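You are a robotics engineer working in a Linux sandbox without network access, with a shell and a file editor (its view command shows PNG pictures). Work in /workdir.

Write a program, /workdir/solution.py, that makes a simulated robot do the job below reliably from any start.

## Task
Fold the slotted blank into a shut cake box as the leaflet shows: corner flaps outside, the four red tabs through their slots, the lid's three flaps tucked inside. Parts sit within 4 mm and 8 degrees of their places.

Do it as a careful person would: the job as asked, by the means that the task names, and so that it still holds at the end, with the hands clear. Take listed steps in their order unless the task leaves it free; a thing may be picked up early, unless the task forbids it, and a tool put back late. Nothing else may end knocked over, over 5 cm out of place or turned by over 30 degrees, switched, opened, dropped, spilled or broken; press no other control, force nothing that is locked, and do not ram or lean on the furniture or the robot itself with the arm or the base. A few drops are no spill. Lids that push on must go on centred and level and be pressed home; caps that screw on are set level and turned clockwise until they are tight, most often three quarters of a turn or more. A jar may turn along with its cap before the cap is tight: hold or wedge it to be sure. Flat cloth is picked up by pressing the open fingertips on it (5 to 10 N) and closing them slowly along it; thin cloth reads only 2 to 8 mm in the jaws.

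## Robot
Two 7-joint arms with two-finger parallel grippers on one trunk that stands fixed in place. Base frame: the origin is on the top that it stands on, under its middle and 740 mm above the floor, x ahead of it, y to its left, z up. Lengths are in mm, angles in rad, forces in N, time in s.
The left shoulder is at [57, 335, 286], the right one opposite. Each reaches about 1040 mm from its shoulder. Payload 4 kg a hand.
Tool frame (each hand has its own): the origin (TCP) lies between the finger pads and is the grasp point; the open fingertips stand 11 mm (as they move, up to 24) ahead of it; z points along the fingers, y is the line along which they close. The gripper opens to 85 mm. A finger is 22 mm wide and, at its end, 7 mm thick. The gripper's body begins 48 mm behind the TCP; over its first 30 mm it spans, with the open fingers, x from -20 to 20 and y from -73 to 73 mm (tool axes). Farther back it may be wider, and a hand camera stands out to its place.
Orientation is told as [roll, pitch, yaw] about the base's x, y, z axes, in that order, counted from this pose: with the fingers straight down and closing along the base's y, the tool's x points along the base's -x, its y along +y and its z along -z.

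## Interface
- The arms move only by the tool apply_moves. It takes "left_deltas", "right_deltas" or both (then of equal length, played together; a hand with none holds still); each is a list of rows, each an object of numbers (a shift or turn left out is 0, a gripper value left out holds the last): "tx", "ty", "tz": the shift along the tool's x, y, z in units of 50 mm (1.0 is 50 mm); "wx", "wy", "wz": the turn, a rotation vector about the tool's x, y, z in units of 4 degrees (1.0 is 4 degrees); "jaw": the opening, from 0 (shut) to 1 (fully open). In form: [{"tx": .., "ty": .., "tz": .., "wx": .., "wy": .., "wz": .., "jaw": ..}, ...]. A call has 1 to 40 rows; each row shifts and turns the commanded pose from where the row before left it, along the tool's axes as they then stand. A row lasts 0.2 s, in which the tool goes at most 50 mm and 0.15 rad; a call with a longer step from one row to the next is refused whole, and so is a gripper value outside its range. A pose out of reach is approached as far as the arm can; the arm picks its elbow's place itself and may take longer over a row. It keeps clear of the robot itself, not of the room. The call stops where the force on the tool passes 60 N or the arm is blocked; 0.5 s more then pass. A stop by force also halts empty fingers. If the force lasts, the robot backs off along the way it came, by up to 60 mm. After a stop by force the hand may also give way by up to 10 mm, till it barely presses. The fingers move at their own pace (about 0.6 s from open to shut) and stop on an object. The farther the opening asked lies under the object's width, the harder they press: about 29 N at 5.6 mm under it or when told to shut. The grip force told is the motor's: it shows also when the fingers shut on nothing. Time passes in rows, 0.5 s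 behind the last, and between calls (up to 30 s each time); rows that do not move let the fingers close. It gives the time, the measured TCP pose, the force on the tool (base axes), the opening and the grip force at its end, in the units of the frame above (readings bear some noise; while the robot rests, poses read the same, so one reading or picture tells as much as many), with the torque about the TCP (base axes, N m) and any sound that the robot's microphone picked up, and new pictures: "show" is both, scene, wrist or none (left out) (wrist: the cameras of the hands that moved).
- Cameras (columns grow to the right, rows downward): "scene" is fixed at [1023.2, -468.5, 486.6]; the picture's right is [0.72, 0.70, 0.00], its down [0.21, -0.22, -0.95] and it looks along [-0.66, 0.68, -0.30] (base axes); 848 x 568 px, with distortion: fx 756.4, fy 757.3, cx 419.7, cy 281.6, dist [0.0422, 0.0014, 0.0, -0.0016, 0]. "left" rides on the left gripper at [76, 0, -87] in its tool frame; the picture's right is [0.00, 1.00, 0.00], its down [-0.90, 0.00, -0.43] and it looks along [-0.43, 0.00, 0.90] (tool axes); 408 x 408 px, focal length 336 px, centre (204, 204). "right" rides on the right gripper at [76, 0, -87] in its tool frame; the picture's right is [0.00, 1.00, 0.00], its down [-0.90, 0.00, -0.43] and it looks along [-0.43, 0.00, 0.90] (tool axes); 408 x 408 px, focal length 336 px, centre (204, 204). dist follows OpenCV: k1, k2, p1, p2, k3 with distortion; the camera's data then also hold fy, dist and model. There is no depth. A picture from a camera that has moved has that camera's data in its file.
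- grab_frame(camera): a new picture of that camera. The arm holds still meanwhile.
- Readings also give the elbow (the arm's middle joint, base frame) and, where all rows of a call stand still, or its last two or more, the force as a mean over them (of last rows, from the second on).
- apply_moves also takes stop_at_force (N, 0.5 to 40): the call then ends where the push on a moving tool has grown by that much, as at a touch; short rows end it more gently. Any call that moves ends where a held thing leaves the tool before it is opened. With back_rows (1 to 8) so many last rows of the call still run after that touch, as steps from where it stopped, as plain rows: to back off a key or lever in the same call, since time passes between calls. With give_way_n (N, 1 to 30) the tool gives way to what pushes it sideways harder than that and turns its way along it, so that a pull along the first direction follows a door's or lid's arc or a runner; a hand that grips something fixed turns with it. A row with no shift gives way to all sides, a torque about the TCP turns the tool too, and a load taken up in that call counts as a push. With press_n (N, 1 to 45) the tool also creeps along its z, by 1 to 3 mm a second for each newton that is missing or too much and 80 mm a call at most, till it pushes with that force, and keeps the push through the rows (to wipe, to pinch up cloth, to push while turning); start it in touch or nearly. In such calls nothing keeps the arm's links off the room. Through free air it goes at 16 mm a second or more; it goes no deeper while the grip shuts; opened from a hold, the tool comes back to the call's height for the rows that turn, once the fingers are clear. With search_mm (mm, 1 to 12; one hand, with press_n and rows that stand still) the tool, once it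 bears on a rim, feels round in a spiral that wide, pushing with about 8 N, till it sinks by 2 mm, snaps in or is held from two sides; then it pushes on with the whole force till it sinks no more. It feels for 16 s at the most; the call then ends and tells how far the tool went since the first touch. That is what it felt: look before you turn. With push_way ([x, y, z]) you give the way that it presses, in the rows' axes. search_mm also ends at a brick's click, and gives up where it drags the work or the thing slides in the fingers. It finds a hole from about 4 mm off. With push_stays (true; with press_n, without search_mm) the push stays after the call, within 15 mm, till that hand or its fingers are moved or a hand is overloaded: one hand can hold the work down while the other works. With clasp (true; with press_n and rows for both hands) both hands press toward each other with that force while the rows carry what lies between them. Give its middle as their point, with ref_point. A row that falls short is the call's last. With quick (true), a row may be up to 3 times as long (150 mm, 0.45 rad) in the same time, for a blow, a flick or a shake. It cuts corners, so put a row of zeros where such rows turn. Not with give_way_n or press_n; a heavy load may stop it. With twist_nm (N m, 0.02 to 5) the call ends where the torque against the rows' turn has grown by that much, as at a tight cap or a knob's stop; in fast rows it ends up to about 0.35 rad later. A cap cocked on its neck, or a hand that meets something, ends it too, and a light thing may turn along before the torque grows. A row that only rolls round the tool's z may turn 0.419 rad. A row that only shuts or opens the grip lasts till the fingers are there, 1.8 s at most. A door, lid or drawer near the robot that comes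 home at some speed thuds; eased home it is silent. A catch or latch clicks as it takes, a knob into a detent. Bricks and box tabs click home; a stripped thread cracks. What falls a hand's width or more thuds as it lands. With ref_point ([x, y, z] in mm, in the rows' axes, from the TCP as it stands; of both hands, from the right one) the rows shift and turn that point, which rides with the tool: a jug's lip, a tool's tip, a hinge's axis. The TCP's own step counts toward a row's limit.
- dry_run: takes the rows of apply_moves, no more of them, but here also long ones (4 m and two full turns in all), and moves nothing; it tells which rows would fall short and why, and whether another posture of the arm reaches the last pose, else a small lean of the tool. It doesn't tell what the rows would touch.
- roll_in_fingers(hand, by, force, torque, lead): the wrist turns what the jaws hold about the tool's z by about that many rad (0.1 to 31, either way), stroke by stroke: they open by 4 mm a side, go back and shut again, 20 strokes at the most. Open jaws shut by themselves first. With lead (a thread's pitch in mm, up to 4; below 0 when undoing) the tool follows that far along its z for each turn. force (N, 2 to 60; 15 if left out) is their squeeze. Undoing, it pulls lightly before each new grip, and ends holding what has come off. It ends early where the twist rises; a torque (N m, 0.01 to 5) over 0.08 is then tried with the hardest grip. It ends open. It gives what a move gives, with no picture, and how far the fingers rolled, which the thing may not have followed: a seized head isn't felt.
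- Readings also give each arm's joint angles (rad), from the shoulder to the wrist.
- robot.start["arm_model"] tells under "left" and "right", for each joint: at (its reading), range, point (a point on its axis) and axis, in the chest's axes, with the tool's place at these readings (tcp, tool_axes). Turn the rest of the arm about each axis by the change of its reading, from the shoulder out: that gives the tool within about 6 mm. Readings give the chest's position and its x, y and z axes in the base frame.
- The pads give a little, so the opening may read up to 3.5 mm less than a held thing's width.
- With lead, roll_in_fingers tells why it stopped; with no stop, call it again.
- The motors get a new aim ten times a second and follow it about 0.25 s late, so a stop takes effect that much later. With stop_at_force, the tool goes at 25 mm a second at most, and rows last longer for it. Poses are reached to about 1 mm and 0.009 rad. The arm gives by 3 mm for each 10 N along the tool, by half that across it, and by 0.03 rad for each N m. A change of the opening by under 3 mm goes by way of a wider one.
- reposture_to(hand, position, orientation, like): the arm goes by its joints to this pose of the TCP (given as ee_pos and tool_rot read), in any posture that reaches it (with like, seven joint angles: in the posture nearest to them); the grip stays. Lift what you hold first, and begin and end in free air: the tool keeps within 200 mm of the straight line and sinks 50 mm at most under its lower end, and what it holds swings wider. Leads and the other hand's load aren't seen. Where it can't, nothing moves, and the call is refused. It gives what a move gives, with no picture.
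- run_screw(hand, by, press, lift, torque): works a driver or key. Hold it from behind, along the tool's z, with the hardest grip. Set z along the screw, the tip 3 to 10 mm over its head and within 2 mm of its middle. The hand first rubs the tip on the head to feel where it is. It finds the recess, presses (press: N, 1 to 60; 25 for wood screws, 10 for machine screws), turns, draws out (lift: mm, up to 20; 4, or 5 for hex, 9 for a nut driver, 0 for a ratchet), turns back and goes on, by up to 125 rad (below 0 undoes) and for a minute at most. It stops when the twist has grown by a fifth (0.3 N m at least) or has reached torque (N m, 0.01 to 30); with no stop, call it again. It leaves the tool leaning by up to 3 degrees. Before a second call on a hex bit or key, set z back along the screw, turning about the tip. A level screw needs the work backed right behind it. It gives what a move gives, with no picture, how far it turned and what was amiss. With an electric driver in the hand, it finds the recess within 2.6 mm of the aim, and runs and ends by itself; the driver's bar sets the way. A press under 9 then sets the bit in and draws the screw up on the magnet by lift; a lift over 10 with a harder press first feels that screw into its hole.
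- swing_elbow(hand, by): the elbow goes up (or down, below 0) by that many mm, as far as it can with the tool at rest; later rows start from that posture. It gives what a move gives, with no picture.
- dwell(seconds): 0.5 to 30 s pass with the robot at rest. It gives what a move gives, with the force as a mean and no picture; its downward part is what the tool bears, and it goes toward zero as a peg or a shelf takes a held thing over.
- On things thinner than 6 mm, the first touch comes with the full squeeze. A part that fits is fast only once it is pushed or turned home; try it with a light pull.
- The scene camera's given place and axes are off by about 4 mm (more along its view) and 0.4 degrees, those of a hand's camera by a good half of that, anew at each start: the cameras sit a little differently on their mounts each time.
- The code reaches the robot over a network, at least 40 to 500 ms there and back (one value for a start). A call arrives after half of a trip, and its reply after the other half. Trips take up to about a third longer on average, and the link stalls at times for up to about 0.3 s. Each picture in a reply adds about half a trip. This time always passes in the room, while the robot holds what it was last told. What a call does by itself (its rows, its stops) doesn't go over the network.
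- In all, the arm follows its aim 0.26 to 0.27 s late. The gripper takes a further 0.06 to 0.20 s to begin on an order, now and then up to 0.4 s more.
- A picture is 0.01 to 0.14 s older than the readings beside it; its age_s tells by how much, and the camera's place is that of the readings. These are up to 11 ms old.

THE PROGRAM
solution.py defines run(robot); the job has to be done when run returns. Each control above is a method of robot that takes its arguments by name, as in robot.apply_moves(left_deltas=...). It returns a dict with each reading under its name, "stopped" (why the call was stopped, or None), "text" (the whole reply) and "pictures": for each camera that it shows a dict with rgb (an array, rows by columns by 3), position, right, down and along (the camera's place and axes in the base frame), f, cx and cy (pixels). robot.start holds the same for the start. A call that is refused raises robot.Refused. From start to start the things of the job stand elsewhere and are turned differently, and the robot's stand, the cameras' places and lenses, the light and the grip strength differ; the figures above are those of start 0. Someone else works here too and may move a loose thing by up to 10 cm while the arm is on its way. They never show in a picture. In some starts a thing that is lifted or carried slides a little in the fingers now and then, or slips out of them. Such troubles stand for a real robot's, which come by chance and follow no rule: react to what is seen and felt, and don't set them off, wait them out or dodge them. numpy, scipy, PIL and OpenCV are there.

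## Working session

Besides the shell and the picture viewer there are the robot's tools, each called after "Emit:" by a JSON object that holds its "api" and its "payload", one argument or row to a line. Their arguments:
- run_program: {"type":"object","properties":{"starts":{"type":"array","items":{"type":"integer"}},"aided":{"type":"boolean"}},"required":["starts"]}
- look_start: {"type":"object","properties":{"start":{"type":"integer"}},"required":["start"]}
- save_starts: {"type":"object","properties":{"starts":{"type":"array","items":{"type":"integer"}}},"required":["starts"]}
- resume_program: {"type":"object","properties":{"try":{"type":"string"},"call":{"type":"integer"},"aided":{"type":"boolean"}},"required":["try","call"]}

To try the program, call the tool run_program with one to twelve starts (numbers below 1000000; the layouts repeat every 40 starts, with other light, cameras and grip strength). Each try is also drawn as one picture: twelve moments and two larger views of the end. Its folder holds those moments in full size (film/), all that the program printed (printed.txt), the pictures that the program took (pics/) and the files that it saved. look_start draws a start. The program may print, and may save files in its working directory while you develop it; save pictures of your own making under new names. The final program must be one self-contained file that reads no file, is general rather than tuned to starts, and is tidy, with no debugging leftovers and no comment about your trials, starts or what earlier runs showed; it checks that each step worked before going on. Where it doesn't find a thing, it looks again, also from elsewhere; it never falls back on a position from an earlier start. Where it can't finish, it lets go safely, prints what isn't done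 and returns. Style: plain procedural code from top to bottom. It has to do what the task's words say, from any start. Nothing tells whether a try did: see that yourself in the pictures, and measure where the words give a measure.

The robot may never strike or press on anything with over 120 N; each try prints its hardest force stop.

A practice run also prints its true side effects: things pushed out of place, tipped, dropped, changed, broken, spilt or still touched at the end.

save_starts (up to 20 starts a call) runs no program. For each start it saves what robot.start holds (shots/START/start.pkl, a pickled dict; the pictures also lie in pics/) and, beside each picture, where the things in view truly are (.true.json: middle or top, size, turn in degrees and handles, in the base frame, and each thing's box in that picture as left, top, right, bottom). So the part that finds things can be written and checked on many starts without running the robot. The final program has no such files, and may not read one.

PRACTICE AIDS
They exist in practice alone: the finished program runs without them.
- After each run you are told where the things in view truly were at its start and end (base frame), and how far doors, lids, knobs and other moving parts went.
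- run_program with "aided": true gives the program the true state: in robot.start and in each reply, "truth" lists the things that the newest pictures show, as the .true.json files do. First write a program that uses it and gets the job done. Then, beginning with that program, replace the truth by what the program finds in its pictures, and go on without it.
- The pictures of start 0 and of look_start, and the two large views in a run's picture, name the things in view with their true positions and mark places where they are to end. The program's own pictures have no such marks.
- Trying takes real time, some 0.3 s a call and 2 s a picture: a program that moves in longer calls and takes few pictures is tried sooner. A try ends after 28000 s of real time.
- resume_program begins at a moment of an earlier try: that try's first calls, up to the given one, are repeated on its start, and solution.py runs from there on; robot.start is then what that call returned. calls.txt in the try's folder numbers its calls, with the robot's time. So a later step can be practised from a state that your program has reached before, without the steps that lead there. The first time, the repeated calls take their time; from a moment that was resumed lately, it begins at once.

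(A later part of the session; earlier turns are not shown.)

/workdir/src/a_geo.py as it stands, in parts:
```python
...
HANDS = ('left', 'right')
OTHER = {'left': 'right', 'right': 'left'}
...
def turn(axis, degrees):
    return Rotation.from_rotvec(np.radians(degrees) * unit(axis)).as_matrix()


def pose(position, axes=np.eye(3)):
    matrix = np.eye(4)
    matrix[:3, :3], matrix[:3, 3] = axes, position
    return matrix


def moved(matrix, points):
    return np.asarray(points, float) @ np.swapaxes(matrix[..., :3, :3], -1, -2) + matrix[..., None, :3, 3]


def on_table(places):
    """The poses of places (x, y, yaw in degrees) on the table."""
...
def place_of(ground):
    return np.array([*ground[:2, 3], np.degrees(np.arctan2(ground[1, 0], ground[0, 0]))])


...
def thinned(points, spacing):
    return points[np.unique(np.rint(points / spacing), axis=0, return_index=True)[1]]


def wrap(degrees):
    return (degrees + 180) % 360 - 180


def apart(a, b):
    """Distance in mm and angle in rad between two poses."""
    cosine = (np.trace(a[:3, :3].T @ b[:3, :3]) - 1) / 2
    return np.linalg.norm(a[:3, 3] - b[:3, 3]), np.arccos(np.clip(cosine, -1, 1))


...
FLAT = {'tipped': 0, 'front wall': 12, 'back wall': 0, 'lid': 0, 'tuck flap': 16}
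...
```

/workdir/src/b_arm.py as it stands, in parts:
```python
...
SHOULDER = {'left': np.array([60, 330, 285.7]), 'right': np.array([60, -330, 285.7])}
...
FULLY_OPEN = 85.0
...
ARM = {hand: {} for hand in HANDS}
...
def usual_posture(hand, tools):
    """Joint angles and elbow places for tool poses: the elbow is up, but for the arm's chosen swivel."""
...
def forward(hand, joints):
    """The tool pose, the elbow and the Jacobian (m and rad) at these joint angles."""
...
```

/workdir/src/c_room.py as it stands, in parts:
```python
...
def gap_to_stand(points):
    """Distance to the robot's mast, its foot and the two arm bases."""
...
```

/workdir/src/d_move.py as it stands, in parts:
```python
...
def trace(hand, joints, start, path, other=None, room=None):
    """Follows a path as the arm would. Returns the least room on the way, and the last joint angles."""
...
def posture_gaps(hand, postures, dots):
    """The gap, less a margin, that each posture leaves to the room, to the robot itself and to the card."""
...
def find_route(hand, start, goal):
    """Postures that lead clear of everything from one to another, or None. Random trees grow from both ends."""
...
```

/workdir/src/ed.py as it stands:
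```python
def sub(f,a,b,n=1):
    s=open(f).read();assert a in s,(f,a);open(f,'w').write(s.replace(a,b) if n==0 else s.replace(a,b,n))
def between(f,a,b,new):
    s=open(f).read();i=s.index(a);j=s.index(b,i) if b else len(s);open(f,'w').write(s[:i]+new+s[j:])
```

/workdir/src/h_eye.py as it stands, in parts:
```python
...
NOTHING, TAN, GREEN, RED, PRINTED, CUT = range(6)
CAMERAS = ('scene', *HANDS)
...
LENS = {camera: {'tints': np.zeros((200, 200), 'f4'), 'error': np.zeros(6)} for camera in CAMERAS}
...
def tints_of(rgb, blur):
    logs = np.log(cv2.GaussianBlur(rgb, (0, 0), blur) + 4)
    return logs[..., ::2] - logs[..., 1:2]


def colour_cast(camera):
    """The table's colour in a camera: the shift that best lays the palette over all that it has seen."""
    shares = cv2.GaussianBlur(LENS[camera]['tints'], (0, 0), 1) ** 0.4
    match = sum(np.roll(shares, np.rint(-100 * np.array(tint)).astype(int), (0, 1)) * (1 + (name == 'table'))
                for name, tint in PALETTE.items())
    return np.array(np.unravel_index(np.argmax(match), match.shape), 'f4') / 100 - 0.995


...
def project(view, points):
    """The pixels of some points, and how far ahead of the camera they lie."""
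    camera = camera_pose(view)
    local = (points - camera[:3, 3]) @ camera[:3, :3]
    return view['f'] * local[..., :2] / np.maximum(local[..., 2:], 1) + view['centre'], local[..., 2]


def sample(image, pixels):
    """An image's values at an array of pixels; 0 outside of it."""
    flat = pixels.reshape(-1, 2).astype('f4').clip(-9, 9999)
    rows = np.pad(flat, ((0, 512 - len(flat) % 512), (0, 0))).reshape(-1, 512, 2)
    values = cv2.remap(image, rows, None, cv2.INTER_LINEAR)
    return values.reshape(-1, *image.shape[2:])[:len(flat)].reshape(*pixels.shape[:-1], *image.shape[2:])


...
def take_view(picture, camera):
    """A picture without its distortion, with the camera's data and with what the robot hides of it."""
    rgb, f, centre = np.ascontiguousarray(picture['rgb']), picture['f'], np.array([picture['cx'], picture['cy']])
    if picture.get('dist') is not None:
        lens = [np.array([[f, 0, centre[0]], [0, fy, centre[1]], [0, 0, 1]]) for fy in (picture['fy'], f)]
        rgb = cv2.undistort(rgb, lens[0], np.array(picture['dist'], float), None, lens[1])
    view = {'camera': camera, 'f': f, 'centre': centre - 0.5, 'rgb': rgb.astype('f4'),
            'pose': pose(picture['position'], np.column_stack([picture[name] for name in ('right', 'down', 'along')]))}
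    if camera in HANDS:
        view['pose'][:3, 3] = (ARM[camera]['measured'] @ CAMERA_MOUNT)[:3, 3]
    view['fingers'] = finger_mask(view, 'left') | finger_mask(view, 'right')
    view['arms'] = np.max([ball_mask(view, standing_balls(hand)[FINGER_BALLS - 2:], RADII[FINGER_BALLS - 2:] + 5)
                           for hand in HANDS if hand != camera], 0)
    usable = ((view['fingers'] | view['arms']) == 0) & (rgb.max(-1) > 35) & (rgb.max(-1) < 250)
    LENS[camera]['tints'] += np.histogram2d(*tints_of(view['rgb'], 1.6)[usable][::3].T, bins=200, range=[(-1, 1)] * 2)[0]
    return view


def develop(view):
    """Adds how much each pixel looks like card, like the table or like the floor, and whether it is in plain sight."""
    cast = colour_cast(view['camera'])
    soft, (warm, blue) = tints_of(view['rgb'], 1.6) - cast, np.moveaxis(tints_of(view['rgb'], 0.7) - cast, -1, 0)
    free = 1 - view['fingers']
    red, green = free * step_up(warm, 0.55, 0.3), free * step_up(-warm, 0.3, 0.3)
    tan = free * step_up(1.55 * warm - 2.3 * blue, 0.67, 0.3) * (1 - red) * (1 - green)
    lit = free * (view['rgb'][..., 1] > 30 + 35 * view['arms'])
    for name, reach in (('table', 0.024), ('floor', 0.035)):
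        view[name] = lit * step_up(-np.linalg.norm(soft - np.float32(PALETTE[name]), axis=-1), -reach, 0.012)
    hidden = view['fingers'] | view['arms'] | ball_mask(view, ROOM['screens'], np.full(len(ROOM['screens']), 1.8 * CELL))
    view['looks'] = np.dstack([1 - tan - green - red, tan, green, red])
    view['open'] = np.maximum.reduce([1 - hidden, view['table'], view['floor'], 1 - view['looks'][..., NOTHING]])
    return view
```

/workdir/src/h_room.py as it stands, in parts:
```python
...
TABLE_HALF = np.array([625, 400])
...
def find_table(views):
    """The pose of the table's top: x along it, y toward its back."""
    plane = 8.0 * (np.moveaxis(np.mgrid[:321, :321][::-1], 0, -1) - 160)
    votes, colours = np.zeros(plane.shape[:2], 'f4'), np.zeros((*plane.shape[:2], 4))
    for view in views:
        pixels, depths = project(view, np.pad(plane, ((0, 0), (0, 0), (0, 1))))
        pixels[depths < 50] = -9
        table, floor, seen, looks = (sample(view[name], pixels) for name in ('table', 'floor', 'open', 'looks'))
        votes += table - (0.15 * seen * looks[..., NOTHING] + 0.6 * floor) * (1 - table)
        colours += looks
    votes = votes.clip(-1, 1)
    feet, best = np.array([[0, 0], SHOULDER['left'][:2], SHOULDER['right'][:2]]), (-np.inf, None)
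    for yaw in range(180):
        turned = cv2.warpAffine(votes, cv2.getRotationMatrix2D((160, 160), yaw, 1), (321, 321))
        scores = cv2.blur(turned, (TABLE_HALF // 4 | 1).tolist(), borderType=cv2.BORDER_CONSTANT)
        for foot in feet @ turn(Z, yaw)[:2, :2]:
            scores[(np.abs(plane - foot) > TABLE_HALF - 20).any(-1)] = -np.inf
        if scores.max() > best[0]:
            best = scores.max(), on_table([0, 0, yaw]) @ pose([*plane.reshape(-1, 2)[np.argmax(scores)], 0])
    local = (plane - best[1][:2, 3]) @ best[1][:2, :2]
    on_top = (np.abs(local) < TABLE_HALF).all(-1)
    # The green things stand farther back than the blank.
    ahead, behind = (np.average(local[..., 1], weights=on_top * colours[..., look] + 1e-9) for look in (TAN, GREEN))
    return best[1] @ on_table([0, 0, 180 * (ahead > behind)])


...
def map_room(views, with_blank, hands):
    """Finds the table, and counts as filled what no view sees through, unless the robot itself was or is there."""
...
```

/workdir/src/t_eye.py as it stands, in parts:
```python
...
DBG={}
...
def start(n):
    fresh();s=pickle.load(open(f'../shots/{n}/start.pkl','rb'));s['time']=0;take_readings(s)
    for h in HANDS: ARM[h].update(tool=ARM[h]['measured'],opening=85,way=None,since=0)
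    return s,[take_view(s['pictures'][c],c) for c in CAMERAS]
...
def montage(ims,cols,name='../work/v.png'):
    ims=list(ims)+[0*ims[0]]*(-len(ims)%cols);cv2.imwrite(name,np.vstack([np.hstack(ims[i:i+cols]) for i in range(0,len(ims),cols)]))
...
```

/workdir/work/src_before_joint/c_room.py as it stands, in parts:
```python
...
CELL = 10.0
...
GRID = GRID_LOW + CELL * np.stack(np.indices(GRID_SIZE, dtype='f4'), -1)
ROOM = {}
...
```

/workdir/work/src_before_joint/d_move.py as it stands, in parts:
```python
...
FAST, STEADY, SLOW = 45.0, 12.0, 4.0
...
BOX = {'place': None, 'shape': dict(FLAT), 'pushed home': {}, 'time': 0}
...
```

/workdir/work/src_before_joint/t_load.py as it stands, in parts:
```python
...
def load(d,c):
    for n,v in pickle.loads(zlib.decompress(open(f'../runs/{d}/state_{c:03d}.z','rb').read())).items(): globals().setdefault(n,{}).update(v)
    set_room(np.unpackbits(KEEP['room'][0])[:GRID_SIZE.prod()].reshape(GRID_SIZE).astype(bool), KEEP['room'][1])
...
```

```bash
cd /workdir/src; cat > t9.py <<'E'
from t_eye import *
import t_eye
ims=[];T=pickle.load(open('../work/tables.pkl','rb'))
for n in map(int,sys.argv[1:]):
    s,views=start(n);ROOM['screens'] = thinned(GRID[np.abs(gap_to_stand(GRID)) < 6], 2 * CELL);views=[develop(v) for v in views]
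    row=[]
    for v in views:
        im=v['rgb'][...,::-1].copy();o=np.dstack([v['floor'],v['table'],1-v['open']])*255
        k=250/im.shape[0];row+=[cv2.resize(np.hstack([im,o]).astype('u1'),None,fx=k,fy=k,interpolation=cv2.INTER_AREA)]
    ims.append(np.hstack(row));print(n,[colour_cast(c).round(2) for c in CAMERAS],place_of(T[n]).round())
montage(ims,1)
E
python t9.py 2 3 9 13 18 20
```

```text
2 [array([-0.04, -0.01], dtype=float32), array([-0.04, -0.01], dtype=float32), array([ 0.04, -0.05], dtype=float32)] [344. 104. -90.]
3 [array([-0.06, -0.02], dtype=float32), array([-0.04, -0.04], dtype=float32), array([-0.06, -0.02], dtype=float32)] [251. -97. -44.]
9 [array([-0.12,  0.02], dtype=float32), array([-0.06,  0.  ], dtype=float32), array([-0.1 ,  0.01], dtype=float32)] [231. -32. -46.]
13 [array([-0.12,  0.01], dtype=float32), array([ 0.03, -0.14], dtype=float32), array([-0.  , -0.06], dtype=float32)] [-104.  -72.   90.]
18 [array([ 0.05, -0.14], dtype=float32), array([ 0.05, -0.12], dtype=float32), array([-0.01, -0.07], dtype=float32)] [360.  24. -90.]
20 [array([-0.05, -0.08], dtype=float32), array([-0.05, -0.06], dtype=float32), array([-0.05, -0.06], dtype=float32)] [192.  68. -45.]
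```

View /workdir/work/v.png

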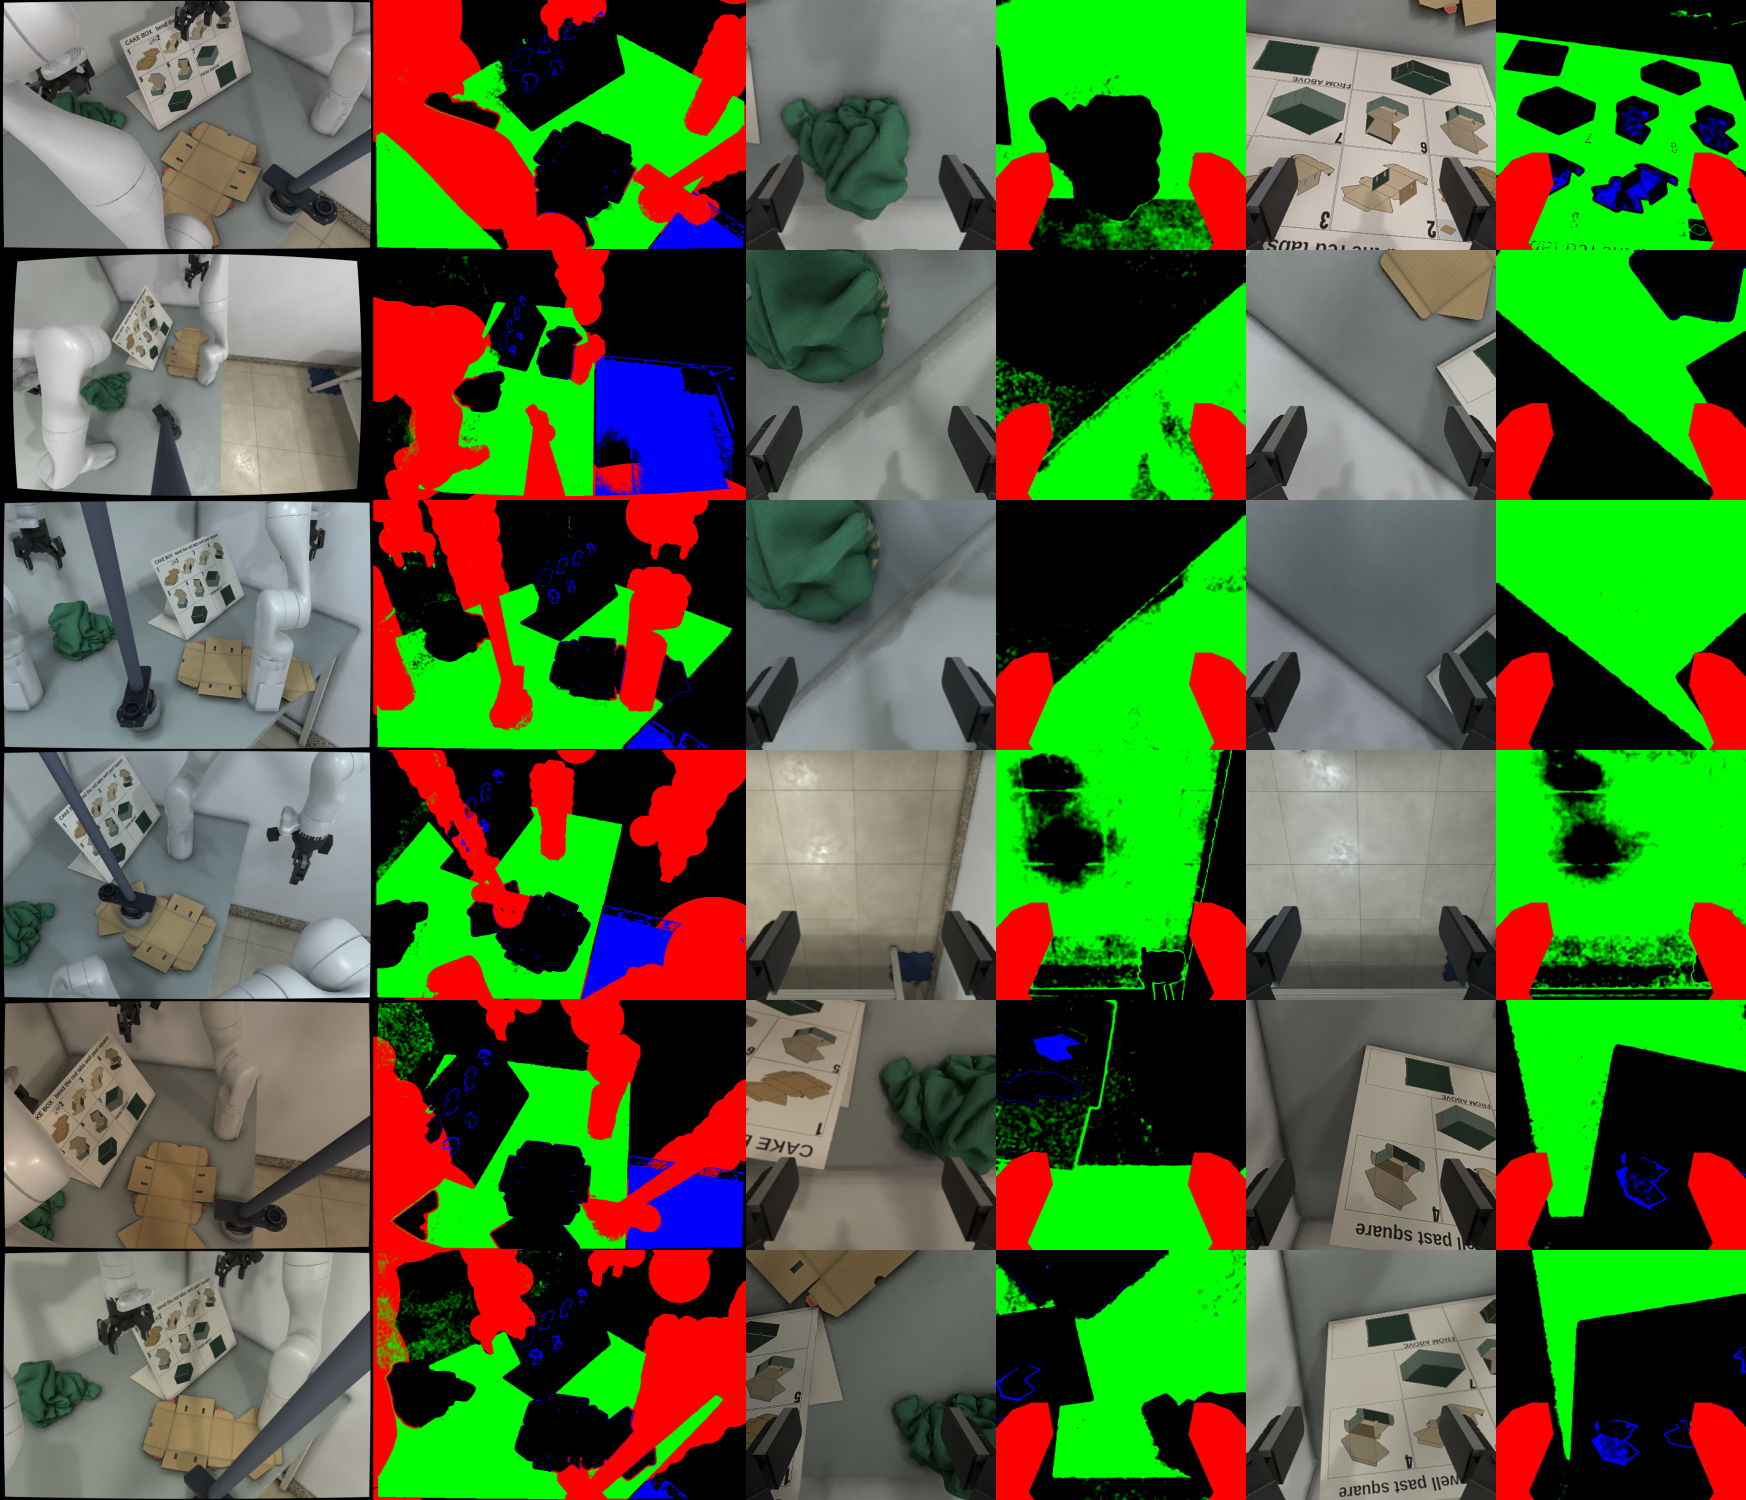

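```bash
cd /workdir/src; python - <<'E'
from ed import *
sub('h_eye.py',"""def colour_cast(camera):
    \"\"\"The table's colour in a camera: the shift that best lays the palette over all that it has seen.\"\"\"
    shares = cv2.GaussianBlur(LENS[camera]['tints'], (0, 0), 1) ** 0.4
""","""def colour_cast(view):
    \"\"\"The table's colour in a view's camera: the shift that best lays the palette over all that it has seen.
    A hand's camera goes by the spots where the scene camera sees the bare table.\"\"\"
    usable = ((view['fingers'] | view['arms']) == 0) & (view['rgb'].max(-1) > 35) & (view['rgb'].max(-1) < 250)
    tints, lens = tints_of(view['rgb'], 1.6), LENS[view['camera']]
    if view['camera'] in HANDS:
        pixels, depths = project(view, ROOM['bare'])
        tints, usable = sample(tints, pixels), (sample(usable.astype('f4'), pixels) > 0.9) & (depths > 50)
    lens['tints'] += np.histogram2d(*tints[usable].T, bins=200, range=[(-1, 1)] * 2)[0]
    shares = cv2.GaussianBlur(lens['tints'] + 5 * LENS['scene']['tints'] / LENS['scene']['tints'].sum(), (0, 0), 1) ** 0.4
""")
sub('h_eye.py',"""    usable = ((view['fingers'] | view['arms']) == 0) & (rgb.max(-1) > 35) & (rgb.max(-1) < 250)
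    LENS[camera]['tints'] += np.histogram2d(*tints_of(view['rgb'], 1.6)[usable][::3].T, bins=200, range=[(-1, 1)] * 2)[0]
""","")
sub('h_eye.py',"cast = colour_cast(view['camera'])","cast = colour_cast(view)")
sub('h_eye.py',"""1 - view['looks'][..., NOTHING]])
""","""1 - view['looks'][..., NOTHING]])
    if view['camera'] == 'scene':
        pixels, depths = project(view, GRID[:, :, 0])
        ROOM['bare'] = GRID[:, :, 0][ndimage.binary_erosion((sample(view['table'], pixels) > 0.9) & (depths > 50))]
""")
sub('t9.py',"[colour_cast(c).round(2) for c in CAMERAS]","[colour_cast(v).round(2) for v in views]")
E
cat > t10.py <<'E'
from t_eye import *
T=pickle.load(open('../work/tables.pkl','rb'));T[20]=on_table([360,0,-90])
for n in map(int,sys.argv[1:]):
    s,views=start(n);ROOM['screens'] = thinned(GRID[np.abs(gap_to_stand(GRID)) < 6], 2 * CELL);views=[develop(v) for v in views]
    g=place_of(find_table(views));e=g-place_of(T[n%40]);e[2]=wrap(e[2])
    print(n,g.round(),e.round(),[int(LENS[c]['tints'].sum()) for c in HANDS],[(colour_cast(v)-colour_cast(views[0])).round(2).tolist() for v in views[1:]] if 0 else np.round([colour_cast(v)-colour_cast(views[0]) for v in views[1:]],2).ravel(),flush=True)
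E
(OMP_NUM_THREADS=1 python t10.py $(seq 0 19) > ../work/o1.txt 2>&1 &) ; OMP_NUM_THREADS=1 python t10.py $(seq 20 39) > ../work/o2.txt 2>&1; sleep 2; cat ../work/o1.txt ../work/o2.txt | cut -c1-230
```

```text
0 [-85. 162.  89.] [-5.  2. -1.] [0, 259] [ 0.    0.   -0.03  0.01]
1 [326. -96. -46.] [ 6. -6.  0.] [158, 670] [-0.05  0.03 -0.03  0.03]
2 [ 361.   61. -112.] [ 17. -43. -22.] [400, 204] [ 0.    0.    0.02 -0.01]
3 [255. -96. -45.] [ 4.  1. -1.] [124, 445] [-0.01 -0.01  0.    0.  ]
4 [ 343. -154.  -48.] [ 26. -18.  -3.] [100, 522] [-0.03  0.01  0.02  0.  ]
5 [364. 115. -92.] [12. -5. -2.] [255, 459] [ 0.05 -0.03  0.04 -0.02]
6 [324. -91. -44.] [ 12. -11.   0.] [201, 852] [ 0.   -0.02  0.06 -0.03]
7 [ 249. -102.  -45.] [6. 6. 0.] [52, 620] [ 0.05 -0.02  0.01  0.02]
8 [-90. 163.  88.] [-5.  2. -1.] [0, 156] [ 0.    0.    0.03 -0.04]
9 [248. -31. -47.] [17.  1. -1.] [51, 430] [ 0.02 -0.01  0.02 -0.01]
10 [ 324. -107.  -92.] [0. 0. 0.] [874, 25] [ 0.   -0.02  0.07  0.01]
11 [368. -96. -90.] [ 8. -8.  0.] [22, 133] [ 0.01 -0.02  0.02 -0.01]
12 [334. -35. -96.] [-10. -27.  -6.] [670, 36] [ 0.02 -0.01  0.08 -0.02]
13 [-104.  -72.   90.] [0. 0. 0.] [0, 0] [0. 0. 0. 0.]
14 [-208.   56.   90.] [0. 0. 0.] [0, 0] [0. 0. 0. 0.]
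15 [-156.  110.   88.] [ 4. 14. -2.] [0, 0] [0. 0. 0. 0.]
16 [-101.   61.   87.] [ 1. 10. -1.] [0, 0] [0. 0. 0. 0.]
17 [362.  98. -91.] [0. 0. 0.] [1045, 273] [ 0.06 -0.01  0.05 -0.01]
18 [360.  -0. -90.] [  0. -24.   0.] [134, 353] [-0.03  0.04 -0.06  0.07]
19 [376.  12. -87.] [15. -1.  6.] [585, 290] [0.01 0.04 0.07 0.01]
20 [381.  11. -98.] [21. 11. -8.] [922, 270] [0.   0.02 0.   0.02]
21 [ 331. -170.  -46.] [ 8.  6. -1.] [121, 449] [-0.02 -0.01 -0.05  0.04]
22 [ 280. -141.  -46.] [6. 6. 0.] [101, 697] [ 0.01 -0.02  0.02 -0.02]
23 [-101.  141.   92.] [-5.  5.  2.] [0, 81] [0.   0.   0.   0.01]
24 [368.  88. -90.] [0. 0. 0.] [410, 727] [ 0.    0.02 -0.01  0.02]
25 [-104.   48.   90.] [-7. 10. -1.] [0, 61] [ 0.    0.   -0.07  0.04]
26 [ 365. -198.  -91.] [ 5. -6. -1.] [561, 175] [-0.03  0.01  0.01 -0.01]
27 [ 365. -190.  -91.] [13. -6. -1.] [1052, 359] [ 0.03  0.   -0.1   0.06]
28 [208. -48. -90.] [0. 8. 0.] [339, 0] [ 0.08 -0.06  0.    0.  ]
29 [-104.  160.   90.] [8. 0. 0.] [0, 35] [ 0.    0.   -0.03  0.02]
30 [ 328. -102.  -45.] [0. 0. 0.] [249, 627] [ 0.01  0.    0.12 -0.07]
31 [ 360. -112.  -90.] [0. 0. 0.] [747, 8] [-0.01 -0.01  0.04 -0.03]
32 [-96.  16.  90.] [0. 0. 0.] [0, 0] [0. 0. 0. 0.]
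33 [358. 101. -93.] [  4. -12.  -2.] [399, 207] [ 0.03 -0.04  0.03 -0.03]
34 [-128.   64.   90.] [0. 0. 0.] [0, 18] [0.   0.   0.   0.02]
35 [386.  57. -97.] [ 18. -47.  -7.] [226, 17] [ 0.    0.    0.06 -0.02]
36 [253. -42. -48.] [ 44. -21.  -2.] [54, 396] [-0.02  0.   -0.01  0.  ]
37 [-105.   46.   91.] [0. 0. 0.] [0, 16] [0.   0.   0.03 0.  ]
38 [ 291. -136.  -44.] [-2. -5. -1.] [117, 880] [-0.04  0.01 -0.03  0.  ]
39 [-104.  136.   90.] [0. 0. 0.] [0, 50] [ 0.    0.    0.03 -0.02]
```

```bash
cd /workdir/src; cat > t11.py <<'E'
from t_eye import *
src=open('h_room.py').read().replace("    votes = votes.clip(-1, 1)\n","    votes = votes.clip(-1, 1);DBG['votes']=votes\n");exec(src)
ims=[]
for n in map(int,sys.argv[1:]):
    s,views=start(n);ROOM['screens'] = thinned(GRID[np.abs(gap_to_stand(GRID)) < 6], 2 * CELL);views=[develop(v) for v in views]
    g=find_table(views);v=DBG['votes'];im=np.dstack([0*v,v.clip(0,1)*255,(-v*6*255).clip(0,255)]).astype('u1').copy()
    cv2.polylines(im,[(moved(g,[(625,400,0),(625,-400,0),(-625,-400,0),(-625,400,0)])[:,:2]/8+160).astype('i4')],True,(255,255,0))
    row=[im]+[cv2.resize(w['rgb'][...,::-1].astype('u1'),(321,321),interpolation=cv2.INTER_AREA) for w in views];ims.append(np.hstack(row))
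montage(ims,1)
E
python t11.py 2 12 20 35
```

```text
(no output)
```

View /workdir/work/v.png

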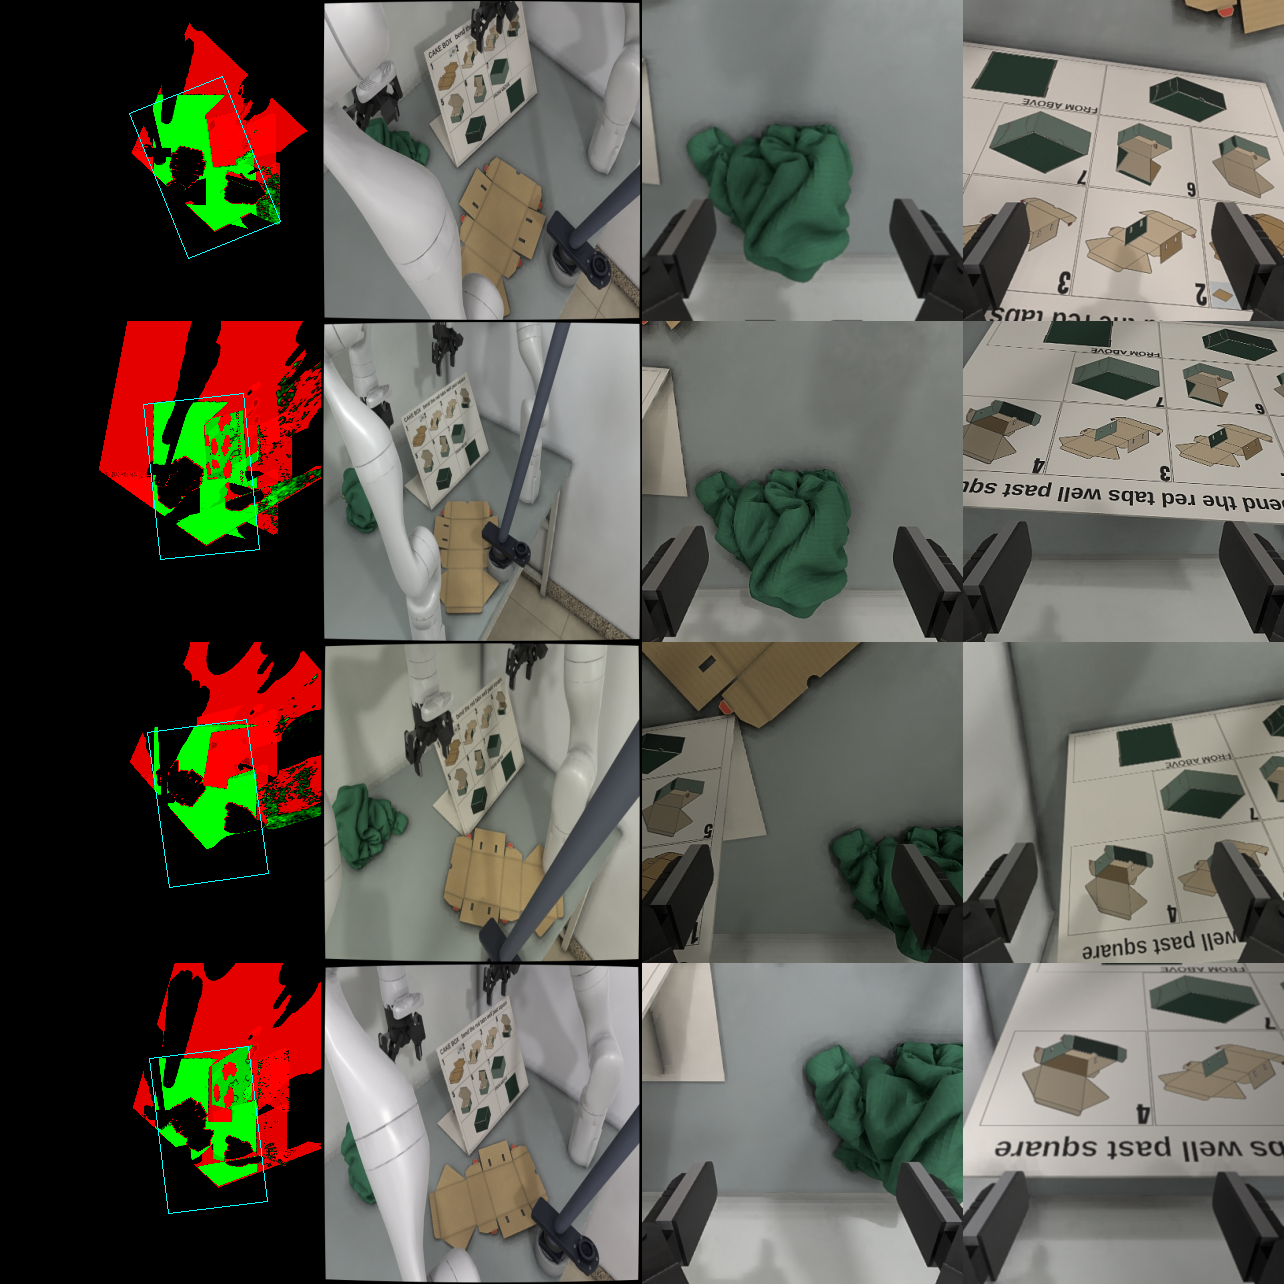

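```bash
cd /workdir/src; python - <<'E'
from ed import *
sub('h_eye.py',"lit = free * (view['rgb'][..., 1] > 30 + 35 * view['arms'])","lit = free * (view['rgb'][..., 1] > 30 + 35 * view['arms']) * (LENS[view['camera']]['tints'].sum() > 90)")
sub('h_room.py',"""        votes += table - (0.15 * seen * looks[..., NOTHING] + 0.6 * floor) * (1 - table)
""","""        votes += ndimage.grey_opening(table, 4) - (0.04 * seen * looks[..., NOTHING] + 0.6 * floor) * (1 - table)
""")
E
sed -i 's/,\[int(LENS.*flush/,flush/' t10.py
(OMP_NUM_THREADS=1 python t10.py $(seq 0 19) > ../work/o1.txt 2>&1 &) ; OMP_NUM_THREADS=1 python t10.py $(seq 20 39) > ../work/o2.txt 2>&1; sleep 2; paste ../work/o1.txt ../work/o2.txt | cut -c1-230
```

```text
0 [-85. 162.  89.] [-5.  2. -1.]	20 [ 380.  -10. -100.] [ 20. -10. -10.]
1 [326. -96. -46.] [ 6. -6.  0.]	21 [ 336. -176.  -46.] [14. -0. -1.]
2 [ 349.   31. -112.] [  5. -73. -22.]	22 [ 280. -141.  -46.] [6. 6. 0.]
3 [255. -96. -45.] [ 4.  1. -1.]	23 [-111.  133.   96.] [-15.  -3.   6.]
4 [ 349. -149.  -48.] [ 32. -13.  -3.]	24 [368.  88. -90.] [0. 0. 0.]
5 [364. 115. -92.] [12. -5. -2.]	25 [-97.  46.  91.] [-0.  8.  0.]
6 [ 332. -102.  -46.] [ 19. -23.  -2.]	26 [ 365. -198.  -91.] [ 5. -6. -1.]
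7 [ 243. -107.  -45.] [0. 0. 0.]	27 [ 369. -197.  -92.] [ 17. -13.  -2.]
8 [-90. 163.  88.] [-5.  2. -1.]	28 [208. -56. -90.] [0. 0. 0.]
9 [243. -44. -46.] [ 11. -12.   0.]	29 [-112.  160.   90.] [0. 0. 0.]
10 [ 324. -107.  -92.] [0. 0. 0.]	30 [ 334. -107.  -45.] [ 6. -6.  0.]
11 [360. -96. -90.] [ 0. -8.  0.]	31 [ 360. -112.  -90.] [0. 0. 0.]
12 [351. -26. -93.] [  7. -18.  -3.]	32 [-96.  16.  90.] [0. 0. 0.]
13 [-104.  -72.   90.] [0. 0. 0.]	33 [ 359.   24. -107.] [  5. -90. -16.]
14 [-208.   56.   90.] [0. 0. 0.]	34 [-128.   64.   90.] [0. 0. 0.]
15 [-156.  110.   88.] [ 4. 14. -2.]	35 [376. 104. -90.] [8. 0. 0.]
16 [-101.   61.   87.] [ 1. 10. -1.]	36 [237. -49. -46.] [ 28. -29.   0.]
17 [ 376.   98. -112.] [ 14.   1. -21.]	37 [-105.   46.   91.] [0. 0. 0.]
18 [368.  -5. -92.] [  8. -29.  -2.]	38 [ 291. -136.  -44.] [-2. -5. -1.]
19 [376.  12. -87.] [15. -1.  6.]	39 [-104.  136.   90.] [0. 0. 0.]
```

```bash
cd /workdir/src; python - <<'E'
from ed import *
between('h_room.py',"    votes, colours = np.zeros","    local = (plane - best","""    top, beside, colours = np.zeros(plane.shape[:2], 'f4'), np.zeros(plane.shape[:2], 'f4'), np.zeros((*plane.shape[:2], 4))
    for view in views:
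        pixels, depths = project(view, np.pad(plane, ((0, 0), (0, 0), (0, 1))))
        pixels[depths < 50] = -9
        table, floor, seen, looks = (sample(view[name], pixels) for name in ('table', 'floor', 'open', 'looks'))
        top = np.maximum(top, ndimage.grey_opening(table, 4))
        beside = np.maximum(beside, np.maximum(floor, 0.05 * seen * looks[..., NOTHING]))
        colours += looks
    votes = np.dstack([top - beside * (1 - top), top - (20 * beside).clip(0, 1) * (1 - top)])
    feet, best = np.array([[0, 0], SHOULDER['left'][:2], SHOULDER['right'][:2]]), (-np.inf, None)
    for yaw in range(180):
        turned = cv2.warpAffine(votes, cv2.getRotationMatrix2D((160, 160), yaw, 1), (321, 321))
        inner, exact, outer = (cv2.boxFilter(turned, -1, ((TABLE_HALF // 4 | 1) + rim).tolist(), normalize=False,
                                             borderType=cv2.BORDER_CONSTANT) for rim in (-6, 0, 6))
        scores = exact[..., 0] + WEIGHT * (2 * exact - inner - outer)[..., 1]
        for foot in feet @ turn(Z, yaw)[:2, :2]:
            scores[(np.abs(plane - foot) > TABLE_HALF - 20).any(-1)] = -np.inf
        if scores.max() > best[0]:
            best = scores.max(), on_table([0, 0, yaw]) @ pose([*plane.reshape(-1, 2)[np.argmax(scores)], 0])
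""")
E
cat > t10.py <<'E'
from t_eye import *
import t_eye
T=pickle.load(open('../work/tables.pkl','rb'));T[20]=on_table([360,0,-90])
for n in map(int,sys.argv[1:]):
    s,views=start(n);ROOM['screens'] = thinned(GRID[np.abs(gap_to_stand(GRID)) < 6], 2 * CELL);views=[develop(v) for v in views];o=[]
    for t_eye.WEIGHT in(.5,1.5):
        g=place_of(find_table(views));e=g-place_of(T[n%40]);e[2]=wrap(e[2]);o+=[e.round().astype(int).tolist()]
    print(n,g.round().astype(int).tolist(),*o,flush=True)
E
(OMP_NUM_THREADS=1 python t10.py $(seq 0 19) > ../work/o1.txt 2>&1 &) ; OMP_NUM_THREADS=1 python t10.py $(seq 20 39) > ../work/o2.txt 2>&1; sleep 2; paste ../work/o1.txt ../work/o2.txt | cut -c1-230
```

```text
0 [-85, 154, 89] [-5, -6, -1] [-5, -6, -1]	20 [360, 10, -91] [0, 10, -1] [0, 10, -1]
1 [321, -90, -46] [0, 0, 0] [0, 0, 0]	21 [328, -170, -45] [6, 6, 0] [6, 6, 0]
2 [352, 104, -90] [8, 0, 0] [8, 0, 0]	22 [280, -141, -46] [6, 6, 0] [6, 6, 0]
3 [249, -91, -45] [-2, 7, -1] [-2, 7, -1]	23 [-94, 138, 89] [2, 2, -1] [2, 2, -1]
4 [340, -142, -47] [24, -6, -2] [24, -6, -2]	24 [368, 88, -90] [0, 0, 0] [0, 0, 0]
5 [362, 122, -91] [10, 2, -1] [10, 2, -1]	25 [-104, 40, 90] [-7, 2, -1] [-7, 2, -1]
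6 [322, -96, -45] [10, -17, -1] [10, -17, -1]	26 [360, -192, -90] [0, 0, 0] [0, 0, 0]
7 [245, -103, -44] [0, 0, 0] [2, 4, 1]	27 [368, -176, -90] [16, 8, 0] [16, 8, 0]
8 [-85, 170, 89] [0, 8, 0] [0, 8, 0]	28 [208, -48, -90] [0, 8, 0] [0, 8, 0]
9 [232, -40, -45] [6, -6, 0] [1, -7, 1]	29 [-112, 144, 90] [0, -16, 0] [0, -16, 0]
10 [326, -118, -91] [0, 0, 0] [2, -10, 1]	30 [322, -96, -45] [0, 0, 0] [-6, 6, 0]
11 [368, -96, -90] [8, -8, 0] [8, -8, 0]	31 [360, -112, -90] [0, 0, 0] [0, 0, 0]
12 [344, -8, -90] [0, 0, 0] [0, 0, 0]	32 [-96, 16, 90] [0, 0, 0] [0, 0, 0]
13 [-104, -80, 90] [0, -8, 0] [0, -8, 0]	33 [364, 107, -92] [10, -6, -1] [10, -6, -1]
14 [-208, 56, 90] [0, 0, 0] [0, 0, 0]	34 [-128, 56, 90] [0, -8, 0] [0, -8, 0]
15 [-160, 96, 90] [0, 0, 0] [0, 0, 0]	35 [364, 109, -88] [0, 0, 0] [-4, 5, 2]
16 [-104, 40, 90] [-2, -12, 2] [-2, -12, 2]	36 [232, -40, -45] [29, -25, 1] [23, -19, 1]
17 [368, 104, -90] [6, 6, 1] [6, 6, 1]	37 [-105, 46, 91] [0, 0, 0] [0, 0, 0]
18 [368, 2, -91] [8, -22, -1] [8, -22, -1]	38 [291, -136, -44] [-2, -5, -1] [-2, -5, -1]
19 [376, 18, -86] [15, -1, 6] [14, 5, 7]	39 [-104, 136, 90] [0, 0, 0] [0, 0, 0]
```

Emit:
{"api": "save_starts", "payload": {
  "starts": [42,43,49,52,53,57,58,60,73,75,82,97,100,113,116,54,68,76,47,59]
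}}

```text
shots/42: start.pkl, pics/000_scene.true.json, pics/000_right.true.json, pics/000_left.true.json
shots/43: start.pkl, pics/000_scene.true.json, pics/000_right.true.json, pics/000_left.true.json
shots/49: start.pkl, pics/000_scene.true.json, pics/000_right.true.json, pics/000_left.true.json
shots/52: start.pkl, pics/000_scene.true.json, pics/000_right.true.json, pics/000_left.true.json
shots/53: start.pkl, pics/000_scene.true.json, pics/000_right.true.json, pics/000_left.true.json
shots/57: start.pkl, pics/000_scene.true.json, pics/000_right.true.json, pics/000_left.true.json
shots/58: start.pkl, pics/000_scene.true.json, pics/000_right.true.json, pics/000_left.true.json
shots/60: start.pkl, pics/000_scene.true.json, pics/000_right.true.json, pics/000_left.true.json
shots/73: start.pkl, pics/000_scene.true.json, pics/000_right.true.json, pics/000_left.true.json
shots/75: start.pkl, pics/000_scene.true.json, pics/000_right.true.json, pics/000_left.true.json
shots/82: start.pkl, pics/000_scene.true.json, pics/000_right.true.json, pics/000_left.true.json
shots/97: start.pkl, pics/000_scene.true.json, pics/000_right.true.json, pics/000_left.true.json
shots/100: start.pkl, pics/000_scene.true.json, pics/000_right.true.json, pics/000_left.true.json
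shots/113: start.pkl, pics/000_scene.true.json, pics/000_right.true.json, pics/000_left.true.json
shots/116: start.pkl, pics/000_scene.true.json, pics/000_right.true.json, pics/000_left.true.json
shots/54: start.pkl, pics/000_scene.true.json, pics/000_right.true.json, pics/000_left.true.json
shots/68: start.pkl, pics/000_scene.true.json, pics/000_right.true.json, pics/000_left.true.json
shots/76: start.pkl, pics/000_scene.true.json, pics/000_right.true.json, pics/000_left.true.json
shots/47: start.pkl, pics/000_scene.true.json, pics/000_right.true.json, pics/000_left.true.json
shots/59: start.pkl, pics/000_scene.true.json, pics/000_right.true.json, pics/000_left.true.json
```

```bash
cd /workdir/src; sed -i 's/WEIGHT \* (2 \* exact - inner - outer)/(2 * exact - inner - outer)/' h_room.py; sed -i 's/in(.5,1.5)/in(1,)/' t10.py
(OMP_NUM_THREADS=1 python t10.py 42 43 49 52 53 57 58 60 73 75 > ../work/o1.txt 2>&1 &) ; OMP_NUM_THREADS=1 python t10.py 82 97 100 113 116 54 68 76 47 59 > ../work/o2.txt 2>&1; sleep 2; paste ../work/o1.txt ../work/o2.txt | cut -c1-230; python t11.py 19 59 2>&1 | tail -1
```

```text
42 [362, 90, -91] [18, -14, -1]	82 [336, 80, -90] [-8, -24, 0]
43 [247, -95, -46] [-3, 3, -2]	97 [362, 90, -91] [0, -8, 0]
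49 [243, -40, -45] [12, -7, 1]	100 [368, 8, -90] [8, 8, 0]
52 [378, -6, -97] [34, 2, -7]	113 [375, 94, -94] [21, -20, -3]
53 [-104, -56, 90] [0, 16, 0]	116 [232, -51, -45] [23, -30, 1]
57 [352, 88, -90] [-10, -10, 1]	54 [-192, 40, 90] [16, -16, 0]
58 [360, 0, -90] [0, -24, 0]	68 [200, -72, -90] [-8, -16, 0]
60 [360, -13, -92] [0, -13, -2]	76 [249, -34, -45] [40, -13, 1]
73 [366, 109, -93] [12, -5, -2]	47 [256, -92, -44] [13, 16, 1]
75 [368, 120, -90] [0, 16, 0]	59 [352, 10, -91] [-9, -3, 2]
KeyError: 'votes'
```

```bash
cd /workdir/src; cat > t12.py <<'E'
from t_eye import *
import t_eye
t_eye.note=lambda *a,**k: 0
for n in map(int,sys.argv[1:]):
    BOX.update(place=None,shape=dict(FLAT));s,views=start(n);map_room(views,[],[ARM[h]['tool'][:3,3] for h in HANDS])
    for h in HANDS:
        arm=ARM[h];room = trace(h, arm['joints'], arm['tool'], [(arm['tool'], FULLY_OPEN, FAST)], room='fixed')[0];z0=arm['tool'][2,3]
        for rise in np.arange(320 - arm['tool'][2, 3], 10, -20):
            path = [(pose(rise * Z) @ arm['tool'], FULLY_OPEN, FAST)];r,q=trace(h, arm['joints'], arm['tool'], path, room='fixed')
            if r >= min(room, 0.1):
                arm.update(joints=q,tool=path[0][0],measured=path[0][0],elbow=forward(h,q)[1]);break
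    for h in sorted(HANDS, key=lambda hand: apart(ARM[hand]['tool'], ARM[OTHER[hand]]['parking'])[0]):
        arm=ARM[h];goal=usual_posture(h,arm['parking'])[0];dots=cKDTree([-999*Z]);t=time.time();r=find_route(h,arm['joints'],goal)
        print(n,h,arm['tool'][:3,3].round(),'q',arm['joints'].round(1),'->',goal.round(1),'gaps',posture_gaps(h,np.array([arm['joints'],goal]),dots).round(),r and len(r),'%.1fs'%(time.time()-t),flush=True)
        if r: arm.update(joints=goal,tool=arm['parking'],measured=arm['parking'],elbow=forward(h,goal)[1])
E
(OMP_NUM_THREADS=1 python t12.py 1 3 4 6 7 9 16 > ../work/o1.txt 2>&1 &) ; OMP_NUM_THREADS=1 python t12.py 21 22 30 36 38 33 28 > ../work/o2.txt 2>&1; sleep 4; cat ../work/o1.txt ../work/o2.txt | cut -c1-230
```

```text
1 left [373. 336. 320.] q [-2.  -0.7 -1.2  1.8 -0.6  1.7 -2.2] -> [-2.6 -0.5  0.   1.3  0.   1.8  0.2] gaps [   4. -109.] 4 0.2s
1 right [ 446. -533.  320.] q [-0.   0.4  0.7  1.4 -0.2  1.4 -2.4] -> [ 0.2  0.2 -0.   1.6 -0.1  1.7 -0. ] gaps [37. 29.] 2 0.0s
3 left [364. 258. 320.] q [-1.8 -0.8 -1.1  1.8 -0.7  1.7 -2.4] -> [-2.6 -0.5  0.   1.3  0.   1.8  0.2] gaps [   7. -115.] 4 0.5s
3 right [ 460. -572.  320.] q [-0.2  0.4  0.5  1.3 -0.2  1.4 -2.4] -> [ 0.2  0.2 -0.   1.6 -0.1  1.7 -0. ] gaps [37. 29.] 2 0.0s
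4 left [374. 335. 320.] q [-1.9 -0.4 -1.4  1.8 -0.4  1.4 -2.6] -> [-2.6 -0.5  0.   1.3  0.   1.8  0.2] gaps [ -15. -109.] 5 0.3s
4 right [ 481. -533.  320.] q [-0.   0.4  0.7  1.3 -0.3  1.5 -2.4] -> [ 0.2  0.2 -0.   1.6 -0.1  1.7 -0. ] gaps [37. 29.] 2 0.0s
6 left [364. 258. 320.] q [-1.8 -0.7 -1.2  1.8 -0.6  1.7 -2.5] -> [-2.6 -0.5  0.   1.3  0.   1.8  0.2] gaps [  37. -109.] 4 0.3s
6 right [ 393. -527.  341.] q [-0.2  0.2  0.5  1.6 -0.1  1.4 -2.5] -> [ 0.2  0.2 -0.   1.6 -0.1  1.7 -0. ] gaps [49. 30.] 2 0.0s
7 left [364. 258. 320.] q [-1.7 -0.6 -1.3  1.8 -0.5  1.5 -2.6] -> [-2.6 -0.5  0.   1.3  0.   1.8  0.2] gaps [  -7. -115.] None 3.1s
7 right [ 435. -614.  320.] q [-0.5  0.4  0.3  1.3 -0.1  1.4 -2.4] -> [ 0.2  0.2 -0.   1.6 -0.1  1.7 -0. ] gaps [37. 29.] 2 0.0s
9 left [374. 336. 320.] q [ 1.9 -0.5  1.3  1.8  0.5  1.5  2.5] -> [-2.6 -0.5  0.   1.3  0.   1.8  0.2] gaps [ -32. -115.] None 4.5s
9 right [ 448. -489.  320.] q [ 0.2  0.3  0.8  1.5 -0.2  1.4 -2.5] -> [ 0.2  0.2 -0.   1.6 -0.1  1.7 -0. ] gaps [43. 29.] 2 0.0s
16 right [452.  85. 320.] q [ 0.8  0.7  0.1  0.9 -0.   1.6  2.3] -> [ 0.2  0.2 -0.   1.6 -0.1  1.7 -0. ] gaps [51. 43.] 2 0.0s
16 left [505. 558. 320.] q [-0.1  0.5  0.6  1.2 -0.3  1.5 -2.4] -> [ 0.2  0.2  0.   1.6 -0.1  1.7 -0. ] gaps [25. 50.] 2 0.0s
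21 left [364. 258. 320.] q [-1.7 -0.5 -1.3  1.8 -0.5  1.5 -2.7] -> [-2.6 -0.5  0.   1.3  0.   1.8  0.2] gaps [   7. -115.] 5 1.0s
21 right [ 439. -611.  320.] q [-0.5  0.4  0.3  1.3 -0.1  1.4 -2.4] -> [ 0.2  0.2 -0.   1.6 -0.1  1.7 -0. ] gaps [43. 29.] 2 0.0s
22 left [364. 258. 320.] q [-1.7 -0.6 -1.2  1.8 -0.6  1.6 -2.6] -> [-2.6 -0.5  0.   1.3  0.   1.8  0.2] gaps [   1. -115.] 5 0.6s
22 right [ 386. -504.  322.] q [-0.1  0.2  0.5  1.7 -0.1  1.3 -2.6] -> [ 0.2  0.2 -0.   1.6 -0.1  1.7 -0. ] gaps [30. 29.] 2 0.0s
30 left [374. 335. 320.] q [-2.  -0.6 -1.2  1.8 -0.6  1.6 -2.3] -> [-2.6 -0.5  0.   1.3  0.   1.8  0.2] gaps [  -4. -109.] 4 0.4s
30 right [ 379. -554.  320.] q [-0.3  0.2  0.4  1.6 -0.1  1.4 -2.4] -> [ 0.2  0.2 -0.   1.6 -0.1  1.7 -0. ] gaps [31. 29.] 2 0.0s
36 left [374. 336. 320.] q [ 1.9 -0.5  1.3  1.8  0.5  1.5  2.5] -> [-2.6 -0.5  0.   1.3  0.   1.8  0.2] gaps [ -32. -115.] None 5.9s
36 right [ 444. -554.  320.] q [-0.1  0.4  0.6  1.4 -0.2  1.4 -2.4] -> [ 0.2  0.2 -0.   1.6 -0.1  1.7 -0. ] gaps [37. 29.] 2 0.0s
38 left [364. 258. 320.] q [-1.6 -0.4 -1.4  1.8 -0.4  1.4 -2.8] -> [-2.6 -0.5  0.   1.3  0.   1.8  0.2] gaps [   1. -115.] None 2.6s
38 right [ 351. -532.  343.] q [-0.3  0.1  0.4  1.6 -0.   1.4 -2.5] -> [ 0.2  0.2 -0.   1.6 -0.1  1.7 -0. ] gaps [52. 29.] 2 0.0s
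33 left [455.  67. 320.] q [ 0.3  0.4 -0.4  1.3  0.2  1.4  2.4] -> [ 0.2  0.2  0.   1.6 -0.1  1.7 -0. ] gaps [37. 29.] 2 0.0s
33 right [ 444. -314.  320.] q [-2.2 -0.8 -1.3  1.6 -0.8  1.7 -2.3] -> [ 0.2  0.2 -0.   1.6 -0.1  1.7 -0. ] gaps [34. 29.] 3 0.4s
28 left [453. -77. 343.] q [ 0.9  0.6  0.1  0.8 -0.1  1.7  2.4] -> [ 0.2  0.2  0.   1.6 -0.1  1.7 -0. ] gaps [25. 21.] 2 0.0s
28 right [ 358. -514.  320.] q [-0.1  0.1  0.5  1.7 -0.1  1.3 -2.5] -> [ 0.2  0.2 -0.   1.6 -0.1  1.7 -0. ] gaps [22. 21.] 2 0.0s
```

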